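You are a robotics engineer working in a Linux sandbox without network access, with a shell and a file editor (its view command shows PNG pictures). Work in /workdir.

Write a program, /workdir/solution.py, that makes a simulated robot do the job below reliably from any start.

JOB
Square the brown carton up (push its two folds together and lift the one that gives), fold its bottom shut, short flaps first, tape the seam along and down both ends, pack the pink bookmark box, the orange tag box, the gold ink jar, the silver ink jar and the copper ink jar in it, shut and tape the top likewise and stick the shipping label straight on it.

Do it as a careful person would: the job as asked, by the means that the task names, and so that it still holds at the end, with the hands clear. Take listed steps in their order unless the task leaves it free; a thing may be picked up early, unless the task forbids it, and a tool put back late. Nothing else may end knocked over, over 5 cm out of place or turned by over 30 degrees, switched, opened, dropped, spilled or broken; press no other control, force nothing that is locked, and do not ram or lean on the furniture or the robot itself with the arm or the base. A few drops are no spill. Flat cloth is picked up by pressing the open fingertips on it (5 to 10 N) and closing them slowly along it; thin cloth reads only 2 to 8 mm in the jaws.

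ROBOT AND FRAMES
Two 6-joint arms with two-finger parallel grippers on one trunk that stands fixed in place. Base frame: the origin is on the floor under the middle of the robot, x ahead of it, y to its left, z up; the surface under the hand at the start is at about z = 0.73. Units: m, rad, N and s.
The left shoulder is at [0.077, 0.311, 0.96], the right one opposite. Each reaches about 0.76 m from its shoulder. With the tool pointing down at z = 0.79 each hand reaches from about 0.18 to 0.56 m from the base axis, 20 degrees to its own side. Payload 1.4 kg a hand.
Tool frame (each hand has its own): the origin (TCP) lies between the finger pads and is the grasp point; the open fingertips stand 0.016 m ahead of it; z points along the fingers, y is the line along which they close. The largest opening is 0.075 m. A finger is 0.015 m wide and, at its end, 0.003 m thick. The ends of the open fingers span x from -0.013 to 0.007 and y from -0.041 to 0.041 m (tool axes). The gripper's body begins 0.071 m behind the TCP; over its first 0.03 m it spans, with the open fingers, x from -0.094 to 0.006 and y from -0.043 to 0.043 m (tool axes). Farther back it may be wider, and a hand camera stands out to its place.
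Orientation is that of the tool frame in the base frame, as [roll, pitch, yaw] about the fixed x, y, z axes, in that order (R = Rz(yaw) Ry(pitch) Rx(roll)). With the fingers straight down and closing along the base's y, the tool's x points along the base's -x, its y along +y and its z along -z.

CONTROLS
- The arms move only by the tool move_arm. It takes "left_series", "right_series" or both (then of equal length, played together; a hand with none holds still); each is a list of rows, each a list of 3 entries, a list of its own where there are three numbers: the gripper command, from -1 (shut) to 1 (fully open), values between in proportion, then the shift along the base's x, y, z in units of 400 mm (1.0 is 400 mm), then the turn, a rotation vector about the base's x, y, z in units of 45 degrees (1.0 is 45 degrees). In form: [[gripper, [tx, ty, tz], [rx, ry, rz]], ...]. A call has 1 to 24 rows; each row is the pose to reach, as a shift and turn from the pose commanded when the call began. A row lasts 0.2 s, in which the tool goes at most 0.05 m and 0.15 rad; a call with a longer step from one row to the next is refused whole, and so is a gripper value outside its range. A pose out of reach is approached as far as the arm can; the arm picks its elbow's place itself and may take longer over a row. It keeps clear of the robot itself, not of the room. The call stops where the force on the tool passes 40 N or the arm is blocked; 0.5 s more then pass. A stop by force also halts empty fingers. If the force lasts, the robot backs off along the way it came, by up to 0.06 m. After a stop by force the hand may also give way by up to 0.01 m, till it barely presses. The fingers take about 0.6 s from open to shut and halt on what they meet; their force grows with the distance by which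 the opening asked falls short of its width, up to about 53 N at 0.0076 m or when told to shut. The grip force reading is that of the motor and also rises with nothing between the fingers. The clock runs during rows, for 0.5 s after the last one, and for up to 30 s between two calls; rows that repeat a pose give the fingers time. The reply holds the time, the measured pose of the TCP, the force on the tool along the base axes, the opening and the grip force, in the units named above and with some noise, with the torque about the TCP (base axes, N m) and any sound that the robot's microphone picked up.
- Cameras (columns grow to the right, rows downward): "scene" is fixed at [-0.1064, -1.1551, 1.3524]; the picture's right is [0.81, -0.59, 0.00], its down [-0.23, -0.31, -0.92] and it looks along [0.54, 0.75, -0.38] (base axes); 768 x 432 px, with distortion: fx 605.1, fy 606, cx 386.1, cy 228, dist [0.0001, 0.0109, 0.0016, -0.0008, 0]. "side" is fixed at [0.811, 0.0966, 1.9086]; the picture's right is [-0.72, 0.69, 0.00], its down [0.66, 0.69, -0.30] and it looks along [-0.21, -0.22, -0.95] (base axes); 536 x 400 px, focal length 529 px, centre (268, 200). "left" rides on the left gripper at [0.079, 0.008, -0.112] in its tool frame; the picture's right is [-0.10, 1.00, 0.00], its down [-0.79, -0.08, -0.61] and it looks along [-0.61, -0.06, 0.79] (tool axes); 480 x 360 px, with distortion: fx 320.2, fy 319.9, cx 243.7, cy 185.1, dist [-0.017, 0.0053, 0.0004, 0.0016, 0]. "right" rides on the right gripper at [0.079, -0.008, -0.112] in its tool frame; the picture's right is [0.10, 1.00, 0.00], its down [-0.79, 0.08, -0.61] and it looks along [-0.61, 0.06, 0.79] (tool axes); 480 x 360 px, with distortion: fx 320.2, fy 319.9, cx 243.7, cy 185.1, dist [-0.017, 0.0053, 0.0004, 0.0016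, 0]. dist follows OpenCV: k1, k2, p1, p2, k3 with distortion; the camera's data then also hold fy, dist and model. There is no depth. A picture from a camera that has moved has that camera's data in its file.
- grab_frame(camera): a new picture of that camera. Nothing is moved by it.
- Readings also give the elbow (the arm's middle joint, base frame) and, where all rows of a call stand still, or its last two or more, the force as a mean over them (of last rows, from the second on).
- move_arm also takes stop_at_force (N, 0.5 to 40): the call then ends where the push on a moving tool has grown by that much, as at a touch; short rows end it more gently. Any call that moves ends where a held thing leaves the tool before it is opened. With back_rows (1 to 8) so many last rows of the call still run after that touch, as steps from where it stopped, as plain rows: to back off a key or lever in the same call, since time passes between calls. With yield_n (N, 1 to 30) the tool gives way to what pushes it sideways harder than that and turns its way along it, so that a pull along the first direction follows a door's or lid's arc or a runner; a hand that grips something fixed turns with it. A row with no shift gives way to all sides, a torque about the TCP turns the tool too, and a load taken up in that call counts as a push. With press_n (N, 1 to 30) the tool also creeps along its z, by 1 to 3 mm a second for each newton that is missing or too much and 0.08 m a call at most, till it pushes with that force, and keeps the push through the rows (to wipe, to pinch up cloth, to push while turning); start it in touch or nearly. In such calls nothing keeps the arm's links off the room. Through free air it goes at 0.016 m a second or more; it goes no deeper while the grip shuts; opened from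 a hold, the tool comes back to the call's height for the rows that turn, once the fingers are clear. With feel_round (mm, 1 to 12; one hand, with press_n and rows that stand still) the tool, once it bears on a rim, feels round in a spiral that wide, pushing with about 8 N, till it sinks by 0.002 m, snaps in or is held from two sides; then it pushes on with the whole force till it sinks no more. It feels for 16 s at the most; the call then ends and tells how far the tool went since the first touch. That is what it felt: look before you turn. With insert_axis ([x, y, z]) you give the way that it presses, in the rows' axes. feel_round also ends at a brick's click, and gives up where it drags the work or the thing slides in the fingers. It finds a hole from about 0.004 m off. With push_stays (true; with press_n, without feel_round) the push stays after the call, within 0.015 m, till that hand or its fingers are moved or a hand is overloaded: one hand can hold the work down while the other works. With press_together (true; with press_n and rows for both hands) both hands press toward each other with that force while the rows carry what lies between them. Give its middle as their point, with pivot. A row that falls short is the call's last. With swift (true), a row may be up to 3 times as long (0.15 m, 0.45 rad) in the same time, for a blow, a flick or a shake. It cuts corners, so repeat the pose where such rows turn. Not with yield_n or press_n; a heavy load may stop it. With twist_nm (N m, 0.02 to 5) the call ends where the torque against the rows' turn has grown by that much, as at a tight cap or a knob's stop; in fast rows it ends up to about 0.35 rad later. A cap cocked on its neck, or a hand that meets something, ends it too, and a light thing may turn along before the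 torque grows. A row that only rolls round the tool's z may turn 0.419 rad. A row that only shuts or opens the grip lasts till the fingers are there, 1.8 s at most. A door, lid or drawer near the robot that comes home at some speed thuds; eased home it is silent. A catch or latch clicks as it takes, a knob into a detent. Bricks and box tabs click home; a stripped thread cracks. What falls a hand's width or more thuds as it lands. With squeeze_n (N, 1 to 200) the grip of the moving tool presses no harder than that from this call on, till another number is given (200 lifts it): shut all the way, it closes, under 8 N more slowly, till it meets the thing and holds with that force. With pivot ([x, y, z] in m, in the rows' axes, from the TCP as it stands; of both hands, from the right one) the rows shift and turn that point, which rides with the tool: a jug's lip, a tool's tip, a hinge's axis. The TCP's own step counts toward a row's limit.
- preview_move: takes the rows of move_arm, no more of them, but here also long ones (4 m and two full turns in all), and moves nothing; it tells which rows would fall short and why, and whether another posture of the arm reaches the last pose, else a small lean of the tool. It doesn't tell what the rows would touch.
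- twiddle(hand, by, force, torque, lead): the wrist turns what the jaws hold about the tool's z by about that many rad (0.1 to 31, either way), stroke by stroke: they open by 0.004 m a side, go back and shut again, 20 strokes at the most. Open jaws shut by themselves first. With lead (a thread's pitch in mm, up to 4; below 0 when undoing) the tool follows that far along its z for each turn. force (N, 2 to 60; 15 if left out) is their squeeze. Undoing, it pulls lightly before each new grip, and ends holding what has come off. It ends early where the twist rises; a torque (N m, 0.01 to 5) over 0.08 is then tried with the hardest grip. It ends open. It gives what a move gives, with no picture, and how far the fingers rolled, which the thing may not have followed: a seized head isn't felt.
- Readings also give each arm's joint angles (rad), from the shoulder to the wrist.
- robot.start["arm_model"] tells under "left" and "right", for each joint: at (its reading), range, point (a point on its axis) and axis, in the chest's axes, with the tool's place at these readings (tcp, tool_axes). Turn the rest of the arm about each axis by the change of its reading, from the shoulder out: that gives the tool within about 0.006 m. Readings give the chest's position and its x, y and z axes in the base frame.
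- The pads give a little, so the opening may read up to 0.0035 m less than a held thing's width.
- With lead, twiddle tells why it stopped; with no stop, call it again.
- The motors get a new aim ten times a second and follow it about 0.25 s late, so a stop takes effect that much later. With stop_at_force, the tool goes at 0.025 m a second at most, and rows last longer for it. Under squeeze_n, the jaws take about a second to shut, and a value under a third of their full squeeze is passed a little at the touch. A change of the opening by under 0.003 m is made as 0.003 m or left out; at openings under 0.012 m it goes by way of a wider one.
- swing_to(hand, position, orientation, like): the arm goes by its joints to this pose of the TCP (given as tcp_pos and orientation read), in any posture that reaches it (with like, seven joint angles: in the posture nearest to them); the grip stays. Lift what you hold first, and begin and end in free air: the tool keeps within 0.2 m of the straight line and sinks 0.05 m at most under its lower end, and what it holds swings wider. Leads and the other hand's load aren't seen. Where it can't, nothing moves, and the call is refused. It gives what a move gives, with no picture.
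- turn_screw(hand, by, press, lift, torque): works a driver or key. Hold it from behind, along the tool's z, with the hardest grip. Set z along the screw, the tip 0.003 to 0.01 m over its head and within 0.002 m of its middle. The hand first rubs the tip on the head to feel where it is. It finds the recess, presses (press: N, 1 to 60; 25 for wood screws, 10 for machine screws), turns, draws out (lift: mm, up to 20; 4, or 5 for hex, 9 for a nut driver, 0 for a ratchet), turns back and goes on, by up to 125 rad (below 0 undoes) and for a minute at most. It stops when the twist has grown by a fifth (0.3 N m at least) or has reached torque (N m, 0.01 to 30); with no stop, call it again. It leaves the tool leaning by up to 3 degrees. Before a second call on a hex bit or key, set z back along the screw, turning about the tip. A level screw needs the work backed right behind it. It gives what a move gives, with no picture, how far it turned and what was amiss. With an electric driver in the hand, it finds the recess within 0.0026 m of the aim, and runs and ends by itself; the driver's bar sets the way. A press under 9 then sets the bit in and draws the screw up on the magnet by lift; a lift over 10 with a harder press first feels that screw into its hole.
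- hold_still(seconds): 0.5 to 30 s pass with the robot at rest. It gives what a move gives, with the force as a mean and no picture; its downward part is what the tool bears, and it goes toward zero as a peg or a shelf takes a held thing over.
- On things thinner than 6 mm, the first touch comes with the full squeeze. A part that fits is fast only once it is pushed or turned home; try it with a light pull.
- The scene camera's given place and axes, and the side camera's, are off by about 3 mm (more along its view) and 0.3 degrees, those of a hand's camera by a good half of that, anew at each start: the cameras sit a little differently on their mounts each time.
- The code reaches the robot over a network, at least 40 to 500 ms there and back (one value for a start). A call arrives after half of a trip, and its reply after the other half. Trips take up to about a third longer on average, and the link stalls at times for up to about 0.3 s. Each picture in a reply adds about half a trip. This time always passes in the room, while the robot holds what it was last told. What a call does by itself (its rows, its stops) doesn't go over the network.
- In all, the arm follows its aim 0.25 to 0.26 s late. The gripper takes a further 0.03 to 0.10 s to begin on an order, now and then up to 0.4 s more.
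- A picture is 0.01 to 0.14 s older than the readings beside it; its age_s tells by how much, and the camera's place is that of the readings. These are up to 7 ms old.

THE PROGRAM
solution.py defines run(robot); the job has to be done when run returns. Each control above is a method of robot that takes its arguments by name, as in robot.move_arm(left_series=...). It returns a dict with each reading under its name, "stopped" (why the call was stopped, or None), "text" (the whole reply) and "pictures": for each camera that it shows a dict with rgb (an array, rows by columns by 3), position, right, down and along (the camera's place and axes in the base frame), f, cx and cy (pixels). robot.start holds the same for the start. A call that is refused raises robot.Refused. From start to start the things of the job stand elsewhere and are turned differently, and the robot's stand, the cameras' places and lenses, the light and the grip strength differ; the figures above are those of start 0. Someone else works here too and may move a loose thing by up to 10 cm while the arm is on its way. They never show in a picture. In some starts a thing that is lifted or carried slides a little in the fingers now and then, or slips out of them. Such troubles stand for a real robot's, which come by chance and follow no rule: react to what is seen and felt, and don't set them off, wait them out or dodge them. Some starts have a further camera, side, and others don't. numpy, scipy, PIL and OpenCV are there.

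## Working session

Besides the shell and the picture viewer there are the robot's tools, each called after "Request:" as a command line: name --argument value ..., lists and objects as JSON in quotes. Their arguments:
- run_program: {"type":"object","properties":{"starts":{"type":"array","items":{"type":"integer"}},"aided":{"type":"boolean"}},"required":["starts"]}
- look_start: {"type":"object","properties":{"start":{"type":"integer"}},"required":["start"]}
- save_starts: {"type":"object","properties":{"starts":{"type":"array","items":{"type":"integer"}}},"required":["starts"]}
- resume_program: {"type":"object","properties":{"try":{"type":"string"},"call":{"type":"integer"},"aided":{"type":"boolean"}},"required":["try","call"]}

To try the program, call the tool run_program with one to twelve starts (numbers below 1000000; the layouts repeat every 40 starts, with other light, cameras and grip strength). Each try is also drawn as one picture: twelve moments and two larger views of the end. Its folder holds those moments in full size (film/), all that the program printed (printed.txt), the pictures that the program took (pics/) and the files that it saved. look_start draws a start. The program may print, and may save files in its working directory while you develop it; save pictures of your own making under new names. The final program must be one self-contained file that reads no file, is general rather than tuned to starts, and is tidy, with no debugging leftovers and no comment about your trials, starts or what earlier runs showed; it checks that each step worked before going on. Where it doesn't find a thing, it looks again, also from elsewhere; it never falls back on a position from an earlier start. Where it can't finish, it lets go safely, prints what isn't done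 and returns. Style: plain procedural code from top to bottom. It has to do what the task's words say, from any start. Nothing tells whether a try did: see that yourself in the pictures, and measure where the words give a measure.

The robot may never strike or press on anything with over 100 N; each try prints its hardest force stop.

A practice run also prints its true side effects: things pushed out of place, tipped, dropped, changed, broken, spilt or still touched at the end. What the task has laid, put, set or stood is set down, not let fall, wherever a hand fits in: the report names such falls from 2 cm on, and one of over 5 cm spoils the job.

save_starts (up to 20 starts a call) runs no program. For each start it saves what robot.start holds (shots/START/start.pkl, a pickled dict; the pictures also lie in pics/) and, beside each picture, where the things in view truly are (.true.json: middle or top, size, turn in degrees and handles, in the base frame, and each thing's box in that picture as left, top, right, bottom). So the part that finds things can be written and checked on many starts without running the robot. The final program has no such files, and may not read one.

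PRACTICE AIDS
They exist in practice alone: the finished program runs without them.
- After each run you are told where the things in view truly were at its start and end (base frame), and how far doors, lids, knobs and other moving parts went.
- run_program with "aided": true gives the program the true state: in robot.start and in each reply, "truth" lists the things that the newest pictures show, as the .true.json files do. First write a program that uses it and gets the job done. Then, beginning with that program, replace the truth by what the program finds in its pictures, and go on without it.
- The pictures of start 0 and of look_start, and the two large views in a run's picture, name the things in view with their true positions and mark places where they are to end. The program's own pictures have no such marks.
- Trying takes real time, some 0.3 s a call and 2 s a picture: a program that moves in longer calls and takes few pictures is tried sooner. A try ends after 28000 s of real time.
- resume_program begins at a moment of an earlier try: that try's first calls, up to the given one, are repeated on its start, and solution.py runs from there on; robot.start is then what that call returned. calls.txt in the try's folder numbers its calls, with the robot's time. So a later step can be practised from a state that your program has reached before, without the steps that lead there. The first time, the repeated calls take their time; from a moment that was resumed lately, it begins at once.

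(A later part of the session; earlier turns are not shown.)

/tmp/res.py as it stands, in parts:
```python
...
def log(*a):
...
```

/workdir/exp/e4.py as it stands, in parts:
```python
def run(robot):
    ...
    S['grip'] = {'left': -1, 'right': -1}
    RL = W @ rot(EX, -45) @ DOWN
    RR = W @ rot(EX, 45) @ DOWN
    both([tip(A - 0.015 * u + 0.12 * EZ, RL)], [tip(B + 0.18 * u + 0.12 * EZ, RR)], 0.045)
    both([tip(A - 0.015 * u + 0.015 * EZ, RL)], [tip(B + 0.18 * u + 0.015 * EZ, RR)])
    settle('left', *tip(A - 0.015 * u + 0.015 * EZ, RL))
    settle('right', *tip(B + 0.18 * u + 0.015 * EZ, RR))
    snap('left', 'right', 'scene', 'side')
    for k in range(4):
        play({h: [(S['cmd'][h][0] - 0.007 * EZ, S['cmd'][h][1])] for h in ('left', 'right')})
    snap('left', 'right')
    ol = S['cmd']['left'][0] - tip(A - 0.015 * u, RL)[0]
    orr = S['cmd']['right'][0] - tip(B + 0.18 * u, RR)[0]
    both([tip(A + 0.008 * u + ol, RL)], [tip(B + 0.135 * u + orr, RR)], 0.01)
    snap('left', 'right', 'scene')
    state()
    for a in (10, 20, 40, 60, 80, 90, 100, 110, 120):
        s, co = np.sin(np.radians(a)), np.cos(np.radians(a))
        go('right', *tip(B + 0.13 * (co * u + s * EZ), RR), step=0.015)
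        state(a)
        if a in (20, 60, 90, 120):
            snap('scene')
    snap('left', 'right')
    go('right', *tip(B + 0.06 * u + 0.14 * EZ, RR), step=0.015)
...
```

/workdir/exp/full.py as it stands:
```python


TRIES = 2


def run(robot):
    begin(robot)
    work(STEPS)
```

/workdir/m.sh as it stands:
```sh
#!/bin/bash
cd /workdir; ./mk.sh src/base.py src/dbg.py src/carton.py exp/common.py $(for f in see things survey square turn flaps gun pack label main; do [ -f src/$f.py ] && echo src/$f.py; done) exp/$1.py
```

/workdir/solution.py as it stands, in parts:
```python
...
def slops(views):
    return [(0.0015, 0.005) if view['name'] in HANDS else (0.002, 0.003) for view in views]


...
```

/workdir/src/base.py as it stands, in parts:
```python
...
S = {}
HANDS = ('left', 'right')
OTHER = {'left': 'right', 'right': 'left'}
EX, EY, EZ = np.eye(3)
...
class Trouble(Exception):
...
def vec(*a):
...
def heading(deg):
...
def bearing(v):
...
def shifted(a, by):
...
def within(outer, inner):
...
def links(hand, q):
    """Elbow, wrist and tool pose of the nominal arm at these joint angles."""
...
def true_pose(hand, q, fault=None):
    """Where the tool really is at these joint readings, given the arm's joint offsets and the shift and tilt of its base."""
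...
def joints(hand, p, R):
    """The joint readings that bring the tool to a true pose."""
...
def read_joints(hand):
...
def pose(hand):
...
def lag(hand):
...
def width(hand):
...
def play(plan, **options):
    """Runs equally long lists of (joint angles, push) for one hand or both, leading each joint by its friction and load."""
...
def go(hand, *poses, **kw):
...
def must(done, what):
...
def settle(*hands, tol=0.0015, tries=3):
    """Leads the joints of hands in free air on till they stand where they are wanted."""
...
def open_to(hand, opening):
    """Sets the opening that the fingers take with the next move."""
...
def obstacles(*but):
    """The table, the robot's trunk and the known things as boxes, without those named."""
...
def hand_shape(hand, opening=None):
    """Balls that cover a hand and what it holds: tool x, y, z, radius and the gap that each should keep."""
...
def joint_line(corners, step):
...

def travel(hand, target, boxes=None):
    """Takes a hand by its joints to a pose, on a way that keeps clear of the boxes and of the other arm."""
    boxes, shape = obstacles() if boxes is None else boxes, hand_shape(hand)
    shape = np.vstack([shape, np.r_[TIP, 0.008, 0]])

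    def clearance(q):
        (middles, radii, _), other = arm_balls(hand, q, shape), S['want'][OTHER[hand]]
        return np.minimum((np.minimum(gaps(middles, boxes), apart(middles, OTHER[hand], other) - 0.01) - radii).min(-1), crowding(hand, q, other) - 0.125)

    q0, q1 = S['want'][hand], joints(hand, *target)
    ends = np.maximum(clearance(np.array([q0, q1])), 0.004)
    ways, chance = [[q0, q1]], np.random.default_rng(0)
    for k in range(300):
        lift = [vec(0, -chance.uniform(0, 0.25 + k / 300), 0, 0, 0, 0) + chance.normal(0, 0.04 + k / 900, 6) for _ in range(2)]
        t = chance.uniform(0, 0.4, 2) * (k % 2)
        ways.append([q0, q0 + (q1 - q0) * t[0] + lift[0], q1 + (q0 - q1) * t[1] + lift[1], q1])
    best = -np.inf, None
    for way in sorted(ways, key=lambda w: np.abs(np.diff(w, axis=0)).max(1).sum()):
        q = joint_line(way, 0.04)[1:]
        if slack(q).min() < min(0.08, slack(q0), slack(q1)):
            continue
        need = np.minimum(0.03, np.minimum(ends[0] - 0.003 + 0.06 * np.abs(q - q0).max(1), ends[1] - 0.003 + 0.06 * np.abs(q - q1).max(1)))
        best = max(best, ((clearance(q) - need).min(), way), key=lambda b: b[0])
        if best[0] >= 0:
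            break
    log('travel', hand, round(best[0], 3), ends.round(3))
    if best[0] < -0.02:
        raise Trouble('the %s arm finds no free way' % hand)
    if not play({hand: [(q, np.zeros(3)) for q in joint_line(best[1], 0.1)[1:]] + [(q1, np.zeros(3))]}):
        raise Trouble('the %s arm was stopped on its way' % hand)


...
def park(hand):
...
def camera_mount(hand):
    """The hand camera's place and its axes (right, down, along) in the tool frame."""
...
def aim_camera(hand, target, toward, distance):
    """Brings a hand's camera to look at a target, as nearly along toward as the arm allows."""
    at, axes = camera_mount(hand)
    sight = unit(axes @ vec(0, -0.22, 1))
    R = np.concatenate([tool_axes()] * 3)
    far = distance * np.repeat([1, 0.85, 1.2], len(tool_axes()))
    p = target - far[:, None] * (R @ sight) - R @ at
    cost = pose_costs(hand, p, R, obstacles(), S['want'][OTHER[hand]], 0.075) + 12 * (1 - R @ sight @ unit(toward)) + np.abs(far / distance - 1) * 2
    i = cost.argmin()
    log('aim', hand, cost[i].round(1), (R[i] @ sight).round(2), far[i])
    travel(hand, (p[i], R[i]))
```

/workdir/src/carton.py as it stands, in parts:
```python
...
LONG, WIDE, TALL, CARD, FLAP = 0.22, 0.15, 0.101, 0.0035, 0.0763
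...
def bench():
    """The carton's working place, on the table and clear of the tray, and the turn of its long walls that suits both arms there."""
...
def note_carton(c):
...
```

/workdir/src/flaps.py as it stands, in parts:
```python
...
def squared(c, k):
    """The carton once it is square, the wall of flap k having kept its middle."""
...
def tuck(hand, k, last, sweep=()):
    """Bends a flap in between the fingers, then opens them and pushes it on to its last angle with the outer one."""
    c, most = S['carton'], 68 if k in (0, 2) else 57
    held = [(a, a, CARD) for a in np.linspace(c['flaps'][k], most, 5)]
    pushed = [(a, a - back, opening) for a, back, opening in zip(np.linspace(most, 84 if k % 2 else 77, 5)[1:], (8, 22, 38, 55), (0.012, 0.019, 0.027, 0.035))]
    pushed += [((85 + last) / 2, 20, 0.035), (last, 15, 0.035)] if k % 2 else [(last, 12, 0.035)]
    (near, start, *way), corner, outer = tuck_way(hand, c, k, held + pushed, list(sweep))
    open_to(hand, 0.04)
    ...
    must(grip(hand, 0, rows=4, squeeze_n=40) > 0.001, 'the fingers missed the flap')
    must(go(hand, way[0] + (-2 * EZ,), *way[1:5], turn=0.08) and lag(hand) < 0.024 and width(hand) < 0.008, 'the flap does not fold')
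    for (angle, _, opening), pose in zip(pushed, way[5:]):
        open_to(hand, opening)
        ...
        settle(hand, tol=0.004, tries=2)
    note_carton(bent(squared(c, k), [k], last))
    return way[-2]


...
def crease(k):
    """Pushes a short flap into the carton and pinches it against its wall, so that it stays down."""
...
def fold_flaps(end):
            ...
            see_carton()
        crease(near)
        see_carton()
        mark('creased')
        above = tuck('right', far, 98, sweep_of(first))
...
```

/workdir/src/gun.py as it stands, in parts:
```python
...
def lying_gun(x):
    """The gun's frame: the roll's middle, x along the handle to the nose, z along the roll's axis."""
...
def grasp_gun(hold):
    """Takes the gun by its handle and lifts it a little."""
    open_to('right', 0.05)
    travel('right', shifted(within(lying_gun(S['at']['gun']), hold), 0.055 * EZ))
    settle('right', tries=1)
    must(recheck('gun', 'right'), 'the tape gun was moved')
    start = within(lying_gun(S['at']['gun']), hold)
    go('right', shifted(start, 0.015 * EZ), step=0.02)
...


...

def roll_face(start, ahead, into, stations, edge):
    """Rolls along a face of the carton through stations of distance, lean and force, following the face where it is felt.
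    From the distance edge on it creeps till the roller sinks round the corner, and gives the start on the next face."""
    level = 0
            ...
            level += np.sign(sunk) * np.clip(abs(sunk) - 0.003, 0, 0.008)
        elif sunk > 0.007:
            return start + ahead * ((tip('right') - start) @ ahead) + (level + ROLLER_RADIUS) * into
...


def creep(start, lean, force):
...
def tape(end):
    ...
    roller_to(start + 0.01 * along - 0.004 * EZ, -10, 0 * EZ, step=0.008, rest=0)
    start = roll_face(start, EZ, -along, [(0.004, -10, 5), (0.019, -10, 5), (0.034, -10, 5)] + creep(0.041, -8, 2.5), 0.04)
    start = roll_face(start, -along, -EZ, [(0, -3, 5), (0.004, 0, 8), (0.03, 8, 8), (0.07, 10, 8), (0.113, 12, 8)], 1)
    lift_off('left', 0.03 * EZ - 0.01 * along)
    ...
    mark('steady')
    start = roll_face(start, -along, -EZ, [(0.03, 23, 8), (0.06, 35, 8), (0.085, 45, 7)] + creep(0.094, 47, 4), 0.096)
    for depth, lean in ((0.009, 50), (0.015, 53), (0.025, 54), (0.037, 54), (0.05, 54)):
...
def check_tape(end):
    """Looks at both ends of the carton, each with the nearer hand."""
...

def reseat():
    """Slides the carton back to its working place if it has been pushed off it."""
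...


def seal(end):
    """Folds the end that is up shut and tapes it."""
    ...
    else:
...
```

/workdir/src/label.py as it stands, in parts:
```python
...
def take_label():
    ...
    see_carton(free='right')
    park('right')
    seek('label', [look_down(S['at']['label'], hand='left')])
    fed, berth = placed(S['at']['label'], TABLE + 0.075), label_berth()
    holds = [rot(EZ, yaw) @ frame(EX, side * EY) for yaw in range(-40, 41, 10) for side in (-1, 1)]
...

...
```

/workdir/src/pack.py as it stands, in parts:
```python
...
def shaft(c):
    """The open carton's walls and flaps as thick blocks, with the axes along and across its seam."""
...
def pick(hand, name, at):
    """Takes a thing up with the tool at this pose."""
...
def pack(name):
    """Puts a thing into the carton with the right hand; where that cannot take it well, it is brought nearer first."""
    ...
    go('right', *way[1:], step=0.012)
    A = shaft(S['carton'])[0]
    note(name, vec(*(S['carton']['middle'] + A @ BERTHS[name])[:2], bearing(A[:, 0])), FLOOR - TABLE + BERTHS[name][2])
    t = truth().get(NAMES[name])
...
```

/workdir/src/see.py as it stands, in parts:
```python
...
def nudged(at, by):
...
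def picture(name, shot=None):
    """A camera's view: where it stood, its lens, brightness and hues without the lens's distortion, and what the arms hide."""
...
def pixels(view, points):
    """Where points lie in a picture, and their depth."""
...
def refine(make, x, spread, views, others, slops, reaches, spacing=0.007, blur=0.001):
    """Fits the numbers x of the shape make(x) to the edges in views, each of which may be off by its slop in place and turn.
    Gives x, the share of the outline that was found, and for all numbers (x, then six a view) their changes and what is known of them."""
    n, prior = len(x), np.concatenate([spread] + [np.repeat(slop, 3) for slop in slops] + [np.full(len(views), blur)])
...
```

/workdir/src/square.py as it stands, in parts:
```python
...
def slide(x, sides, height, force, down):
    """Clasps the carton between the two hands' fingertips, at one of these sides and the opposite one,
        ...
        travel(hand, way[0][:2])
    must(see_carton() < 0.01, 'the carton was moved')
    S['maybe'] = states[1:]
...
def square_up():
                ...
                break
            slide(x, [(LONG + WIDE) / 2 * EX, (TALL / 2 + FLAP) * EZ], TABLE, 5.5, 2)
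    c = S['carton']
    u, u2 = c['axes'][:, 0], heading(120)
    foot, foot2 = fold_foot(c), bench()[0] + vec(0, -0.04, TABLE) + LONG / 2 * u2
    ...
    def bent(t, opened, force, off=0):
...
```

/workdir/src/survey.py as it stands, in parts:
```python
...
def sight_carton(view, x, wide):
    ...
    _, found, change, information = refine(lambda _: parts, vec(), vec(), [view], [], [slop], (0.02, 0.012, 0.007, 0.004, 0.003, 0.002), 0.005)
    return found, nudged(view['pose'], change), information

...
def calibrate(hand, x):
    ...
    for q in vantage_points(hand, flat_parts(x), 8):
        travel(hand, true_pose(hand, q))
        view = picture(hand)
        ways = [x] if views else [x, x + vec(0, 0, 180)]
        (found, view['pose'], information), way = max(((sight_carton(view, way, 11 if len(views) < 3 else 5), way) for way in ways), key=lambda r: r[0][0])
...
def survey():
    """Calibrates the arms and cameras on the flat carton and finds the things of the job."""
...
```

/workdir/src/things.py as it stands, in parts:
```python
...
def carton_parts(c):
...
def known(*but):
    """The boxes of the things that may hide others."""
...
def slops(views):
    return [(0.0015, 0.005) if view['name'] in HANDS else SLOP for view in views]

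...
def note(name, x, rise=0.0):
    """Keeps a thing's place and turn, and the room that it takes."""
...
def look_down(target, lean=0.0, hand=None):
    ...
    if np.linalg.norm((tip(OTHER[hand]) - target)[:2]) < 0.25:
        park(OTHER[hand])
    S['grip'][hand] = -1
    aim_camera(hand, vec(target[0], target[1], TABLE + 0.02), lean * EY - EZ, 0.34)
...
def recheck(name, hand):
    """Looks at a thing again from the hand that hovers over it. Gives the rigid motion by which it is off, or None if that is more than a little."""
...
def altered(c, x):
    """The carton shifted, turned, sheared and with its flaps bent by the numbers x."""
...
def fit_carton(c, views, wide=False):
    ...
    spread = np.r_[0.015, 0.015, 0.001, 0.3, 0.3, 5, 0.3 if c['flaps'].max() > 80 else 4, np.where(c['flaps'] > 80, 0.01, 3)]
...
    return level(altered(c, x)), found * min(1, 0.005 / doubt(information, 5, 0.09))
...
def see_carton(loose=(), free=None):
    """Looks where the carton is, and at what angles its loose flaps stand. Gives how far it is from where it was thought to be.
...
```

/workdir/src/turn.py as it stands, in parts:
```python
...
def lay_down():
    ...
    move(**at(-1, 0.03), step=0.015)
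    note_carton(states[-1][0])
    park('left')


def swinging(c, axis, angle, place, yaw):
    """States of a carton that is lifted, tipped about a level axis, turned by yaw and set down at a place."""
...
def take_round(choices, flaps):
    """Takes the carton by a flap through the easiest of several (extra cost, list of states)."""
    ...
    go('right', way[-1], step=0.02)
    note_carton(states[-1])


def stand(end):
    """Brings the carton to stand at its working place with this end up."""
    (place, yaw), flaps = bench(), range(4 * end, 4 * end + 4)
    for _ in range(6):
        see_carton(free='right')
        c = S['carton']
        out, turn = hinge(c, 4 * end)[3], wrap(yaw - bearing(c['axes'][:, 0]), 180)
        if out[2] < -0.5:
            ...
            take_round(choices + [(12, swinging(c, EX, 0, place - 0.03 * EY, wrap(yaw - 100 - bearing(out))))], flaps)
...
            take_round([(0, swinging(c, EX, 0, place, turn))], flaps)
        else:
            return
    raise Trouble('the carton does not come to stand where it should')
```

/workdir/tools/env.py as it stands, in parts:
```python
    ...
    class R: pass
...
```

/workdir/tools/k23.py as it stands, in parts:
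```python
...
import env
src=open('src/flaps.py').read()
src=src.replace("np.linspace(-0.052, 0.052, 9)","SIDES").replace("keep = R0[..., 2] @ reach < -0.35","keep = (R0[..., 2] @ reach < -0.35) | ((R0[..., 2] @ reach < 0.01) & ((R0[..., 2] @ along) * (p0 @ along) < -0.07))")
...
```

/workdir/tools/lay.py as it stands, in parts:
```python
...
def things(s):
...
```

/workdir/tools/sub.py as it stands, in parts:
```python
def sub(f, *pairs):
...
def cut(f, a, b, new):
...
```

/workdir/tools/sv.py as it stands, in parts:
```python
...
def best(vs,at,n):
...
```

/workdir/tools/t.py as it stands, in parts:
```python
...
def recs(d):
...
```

```bash
cd /workdir && cat > /tmp/e6.py <<'E'
exec(open('tools/sub.py').read())
sub('src/things.py',("else SLOP for","else (0.002, 0.003) for"),
("""    x, found, _, information = refine(lambda x: carton_parts(altered(c, x)), np.zeros(15), spread, views, known('carton'), slops(views), (0.018, 0.012, 0.007, 0.004, 0.003), blur=BLUR)""",
"""    slop = [(0.0015, 0.005) if view['name'] in HANDS else (0.0008, 0.0008) for view in views]
    x, found, _, information = refine(lambda x: carton_parts(altered(c, x)), np.zeros(15), spread, views, known('carton'), slop, (0.018, 0.012, 0.007, 0.004, 0.003), blur=1)"""))
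open('src/things.py','a').write('''

def view_carton(loose=()):
    """Looks at the carton with the scene camera and, from its other side, with that of the left hand."""
    S['grip']['left'] = -1
    aim_camera('left', S['carton']['middle'], heading(-75) - 0.75 * EZ, 0.44)
    return see_carton(loose, 'right')
''')
sub('src/see.py',('''Gives x, the share of the outline that was found, and for all numbers (x, then six a view) their changes and what is known of them."""''',
'''Edges may seem to lie out by blur pixels. Gives x, the share of the outline that was found,
    and for all numbers (x, then six a view, then its blur) their changes and what is known of them."""'''))
sub('src/survey.py',("nudged(view['pose'], change), information","nudged(view['pose'], change), information[:6, :6]"),
('''        travel(hand, true_pose(hand, q))
        view = picture(hand)
''','''        travel(hand, true_pose(hand, q), roughly=True)
        view = picture(hand)
'''))
sub('src/base.py',('''def travel(hand, target, boxes=None):
    """Takes a hand by its joints to a pose, on a way that keeps clear of the boxes and of the other arm."""
    boxes, shape = obstacles() if boxes is None else boxes, hand_shape(hand)
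''','''def travel(hand, target, roughly=False):
    """Takes a hand by its joints to a pose, on a way that keeps clear of the things and of the other arm.
    Where the robot will not go the whole way, it tries another; roughly, it is content with as far as it got."""
    for k in range(3):
        if play({hand: [(q, np.zeros(3)) for q in free_way(hand, joints(hand, *target), k)]}) or roughly:
            return
        must(not S['last']['stopped'], 'the %s arm was stopped on its way' % hand)
    raise Trouble('the %s arm does not get where it should' % hand)


def free_way(hand, q1, seed):
    """Joint angles that lead to q1 clear of everything; with seed 0, the straight way is among those tried."""
    boxes, shape = obstacles(), hand_shape(hand)
'''),
('''    q0, q1 = S['want'][hand], joints(hand, *target)
    ends =''','''    q0 = S['want'][hand]
    ends ='''),
('''    ways, chance = [[q0, q1]], np.random.default_rng(0)
    for k in range(300):''','''    ways, chance = [[q0, q1]][seed:], np.random.default_rng(seed)
    for k in range(80 * seed, 300):'''),
('''    if not play({hand: [(q, np.zeros(3)) for q in joint_line(best[1], 0.1)[1:]] + [(q1, np.zeros(3))]}):
        raise Trouble('the %s arm was stopped on its way' % hand)
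''','''    return list(joint_line(best[1], 0.1)[1:]) + [q1]
'''),
('''    travel(hand, (p[i], R[i]))''','''    travel(hand, (p[i], R[i]), roughly=True)'''))
sub('src/square.py',("must(see_carton() < 0.01, 'the carton was moved')","must(see_carton() < 0.015, 'the carton was moved')"),
('''    note_carton(states[-1])
    see_carton(free='right')
''','''    note_carton(states[-1])
'''),
('''    see_carton(free='right')
    if S['carton']['opened'] > 76:''','''    view_carton()
    if S['carton']['opened'] > 76:'''),
('''TABLE, 5.5, 2)
''','''TABLE, 5.5, 2)
            see_carton(free='right')
'''),
('''    see_carton(free='right')
    must(S['carton']['opened'] > 76''','''    view_carton()
    must(S['carton']['opened'] > 76'''))
sub('src/turn.py',('''    note_carton(states[-1][0])
    park('left')
''','''    note_carton(states[-1][0])
'''),
('''def stand(end):
    """Brings the carton to stand at its working place with this end up."""
    (place, yaw), flaps = bench(), range(4 * end, 4 * end + 4)
    for _ in range(6):
        see_carton(free='right')
''','''def stand(end, leeway=1.0):
    """Brings the carton to stand at its working place with this end up."""
    (place, yaw), flaps = bench(), range(4 * end, 4 * end + 4)
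    for k in range(7):
        view_carton()
'''),
('''        elif abs(turn) > 5 or np.linalg.norm((c['middle'] - place)[:2]) > 0.015:
            take_round([(0, swinging(c, EX, 0, place, turn))], flaps)
        else:
            return
''','''        elif max(abs(turn) / 5, np.linalg.norm((c['middle'] - place)[:2]) / 0.015) < leeway + 0.15 * max(k - 2, 0):
            return
        elif S['packed'] or c['flaps'][flaps].max() > 25:
            slide(vec(*place[:2], bearing(c['axes'][:, 0]) + turn), [(LONG / 2 + CARD) * EX, (WIDE / 2 + CARD) * EY], c['middle'][2] + 0.015, 8, 0)
        else:
            take_round([(0, swinging(c, EX, 0, place, turn))], flaps)
'''))
sub('src/flaps.py',
('''    must(go(hand, way[0] + (-2 * EZ,), *way[1:5], turn=0.08) and lag(hand) < 0.024 and width(hand) < 0.008, 'the flap does not fold')
''','''    must(go(hand, way[0] + (-(3 if k % 2 else 5.5) * EZ,), *way[1:5], turn=0.08), 'the flap does not fold')
    log('   held lag %.0f' % (1000 * lag(hand)))
'''),
('''    note_carton(bent(squared(c, k), [k], last))''','''    must(lag(hand) < 0.018, 'the flap does not fold')
    note_carton(bent(squared(c, k), [k], last))'''),
('''        crease(near)
        see_carton()
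''','''        crease(near)
        stand(end, 1.4)
'''))
cut('src/gun.py','def reseat():','def seal(end):','')
sub('src/gun.py',
('''        stand(end)
    else:
        see_carton(flaps, 'right')
        reseat()
''','''    else:
        view_carton(flaps)
    stand(end, 1.2)
'''),
('''    open_to('right', 0.05)
    travel('right', shifted(within(lying_gun(S['at']['gun']), hold), 0.055 * EZ))
    settle('right', tries=1)
    must(recheck('gun', 'right'), 'the tape gun was moved')
''','''    for k in range(4):
        must(k < 3, 'the tape gun keeps moving')
        open_to('right', 0.05)
        travel('right', shifted(within(lying_gun(S['at']['gun']), hold), 0.055 * EZ))
        settle('right', tries=1)
        if recheck('gun', 'right'):
            break
'''),
('''def roll_face(start, ahead, into, stations, edge):''','''def roll_face(start, ahead, into, stations, edge=1.0, fall=0.0):'''),
('''till the roller sinks round the corner,''','''till the roller sinks round the corner by fall,'''),
('elif sunk > 0.007:','elif sunk > fall:'),
('creep(0.041, -8, 2.5), 0.04)','creep(0.041, -8, 2.5), 0.04, 0.015)'),
('[(0, -3, 5), (0.004, 0, 8), (0.03, 8, 8), (0.07, 10, 8), (0.113, 12, 8)], 1)','[(0.01, -3, 5), (0.016, 0, 8), (0.035, 8, 8), (0.07, 10, 8), (0.113, 12, 8)])'),
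('creep(0.094, 47, 4), 0.096)','creep(0.094, 47, 4), 0.096, 0.007)'),
('''    see_carton(free='right')
    check_tape(end)''','''    view_carton()
    park('left')
    check_tape(end)'''))
sub('src/pack.py',('''    see_carton(free='right')
    holds''','''    view_carton()
    park('left')
    holds'''),
('''            park(OTHER[hand])
            pick(''','''            park('right')
            pick('''),
('''    A = shaft(S['carton'])[0]
    note(name''','''    S['packed'].append(name)
    A = shaft(S['carton'])[0]
    note(name'''))
sub('src/label.py',('''    see_carton(free='right')
    park('right')
    seek''','''    park('right')
    view_carton()
    seek'''))
E
python3 /tmp/e6.py; grep -n "packed'" src/*.py | head -5; grep -n "travel(.*obstacles\|travel(.*boxes" src/*.py; cd tools; python3 - <<'E'
from cv import *
for r in recs('/workdir/runs/081_start83'):
    if r[0]=='move' and r[1] in (32,):
        S.update(r[3]); S['last']=r[2]; q=read_joints('right'); print(r[1],np.degrees(q).round(0),[x.round(3) for x in links('right',q)[:3]],pose('right')[1].round(2), within(pose('right'),camera_mount('right'))[0])
E
```

```text
src/pack.py:177:    S['packed'].append(name)
src/pack.py:181:    log('packed', name, t and ((1000 * (t['centre'] - S['carton']['middle']) @ A).round(0), t['centre'][2], t['tilt'], wrap(t['yaw'] - bearing(A[:, 0]), 180)))
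src/turn.py:104:        elif S['packed'] or c['flaps'][flaps].max() > 25:
32 [ 45. -28. 134.  67. -27.   4.] [array([-0.012, -0.373,  1.194]), array([ 0.165, -0.194,  1.182]), array([ 0.203, -0.259,  0.955])] [[-0.74 -0.56  0.38]
 [-0.66  0.71 -0.25]
 [-0.12 -0.44 -0.89]] [ 0.101 -0.293  1.046]
```

```bash
cd /workdir && ls && wc -l src/*.py exp/common.py exp/full.py && cat m.sh
```

```text
__pycache__
cl.sh
exp
last.sh
lg.sh
m.sh
mk.sh
mv.sh
old
pics
r.sh
runs
sees.sh
shots
solution.py
src
start0
tools
v
   561 src/base.py
    69 src/carton.py
    74 src/dbg.py
   198 src/flaps.py
   183 src/gun.py
    96 src/label.py
    70 src/main.py
   181 src/pack.py
   223 src/see.py
   179 src/square.py
   141 src/survey.py
   225 src/things.py
   108 src/turn.py
    53 exp/common.py
     8 exp/full.py
  2369 total
#!/bin/bash
cd /workdir; ./mk.sh src/base.py src/dbg.py src/carton.py exp/common.py $(for f in see things survey square turn flaps gun pack label main; do [ -f src/$f.py ] && echo src/$f.py; done) exp/$1.py
```

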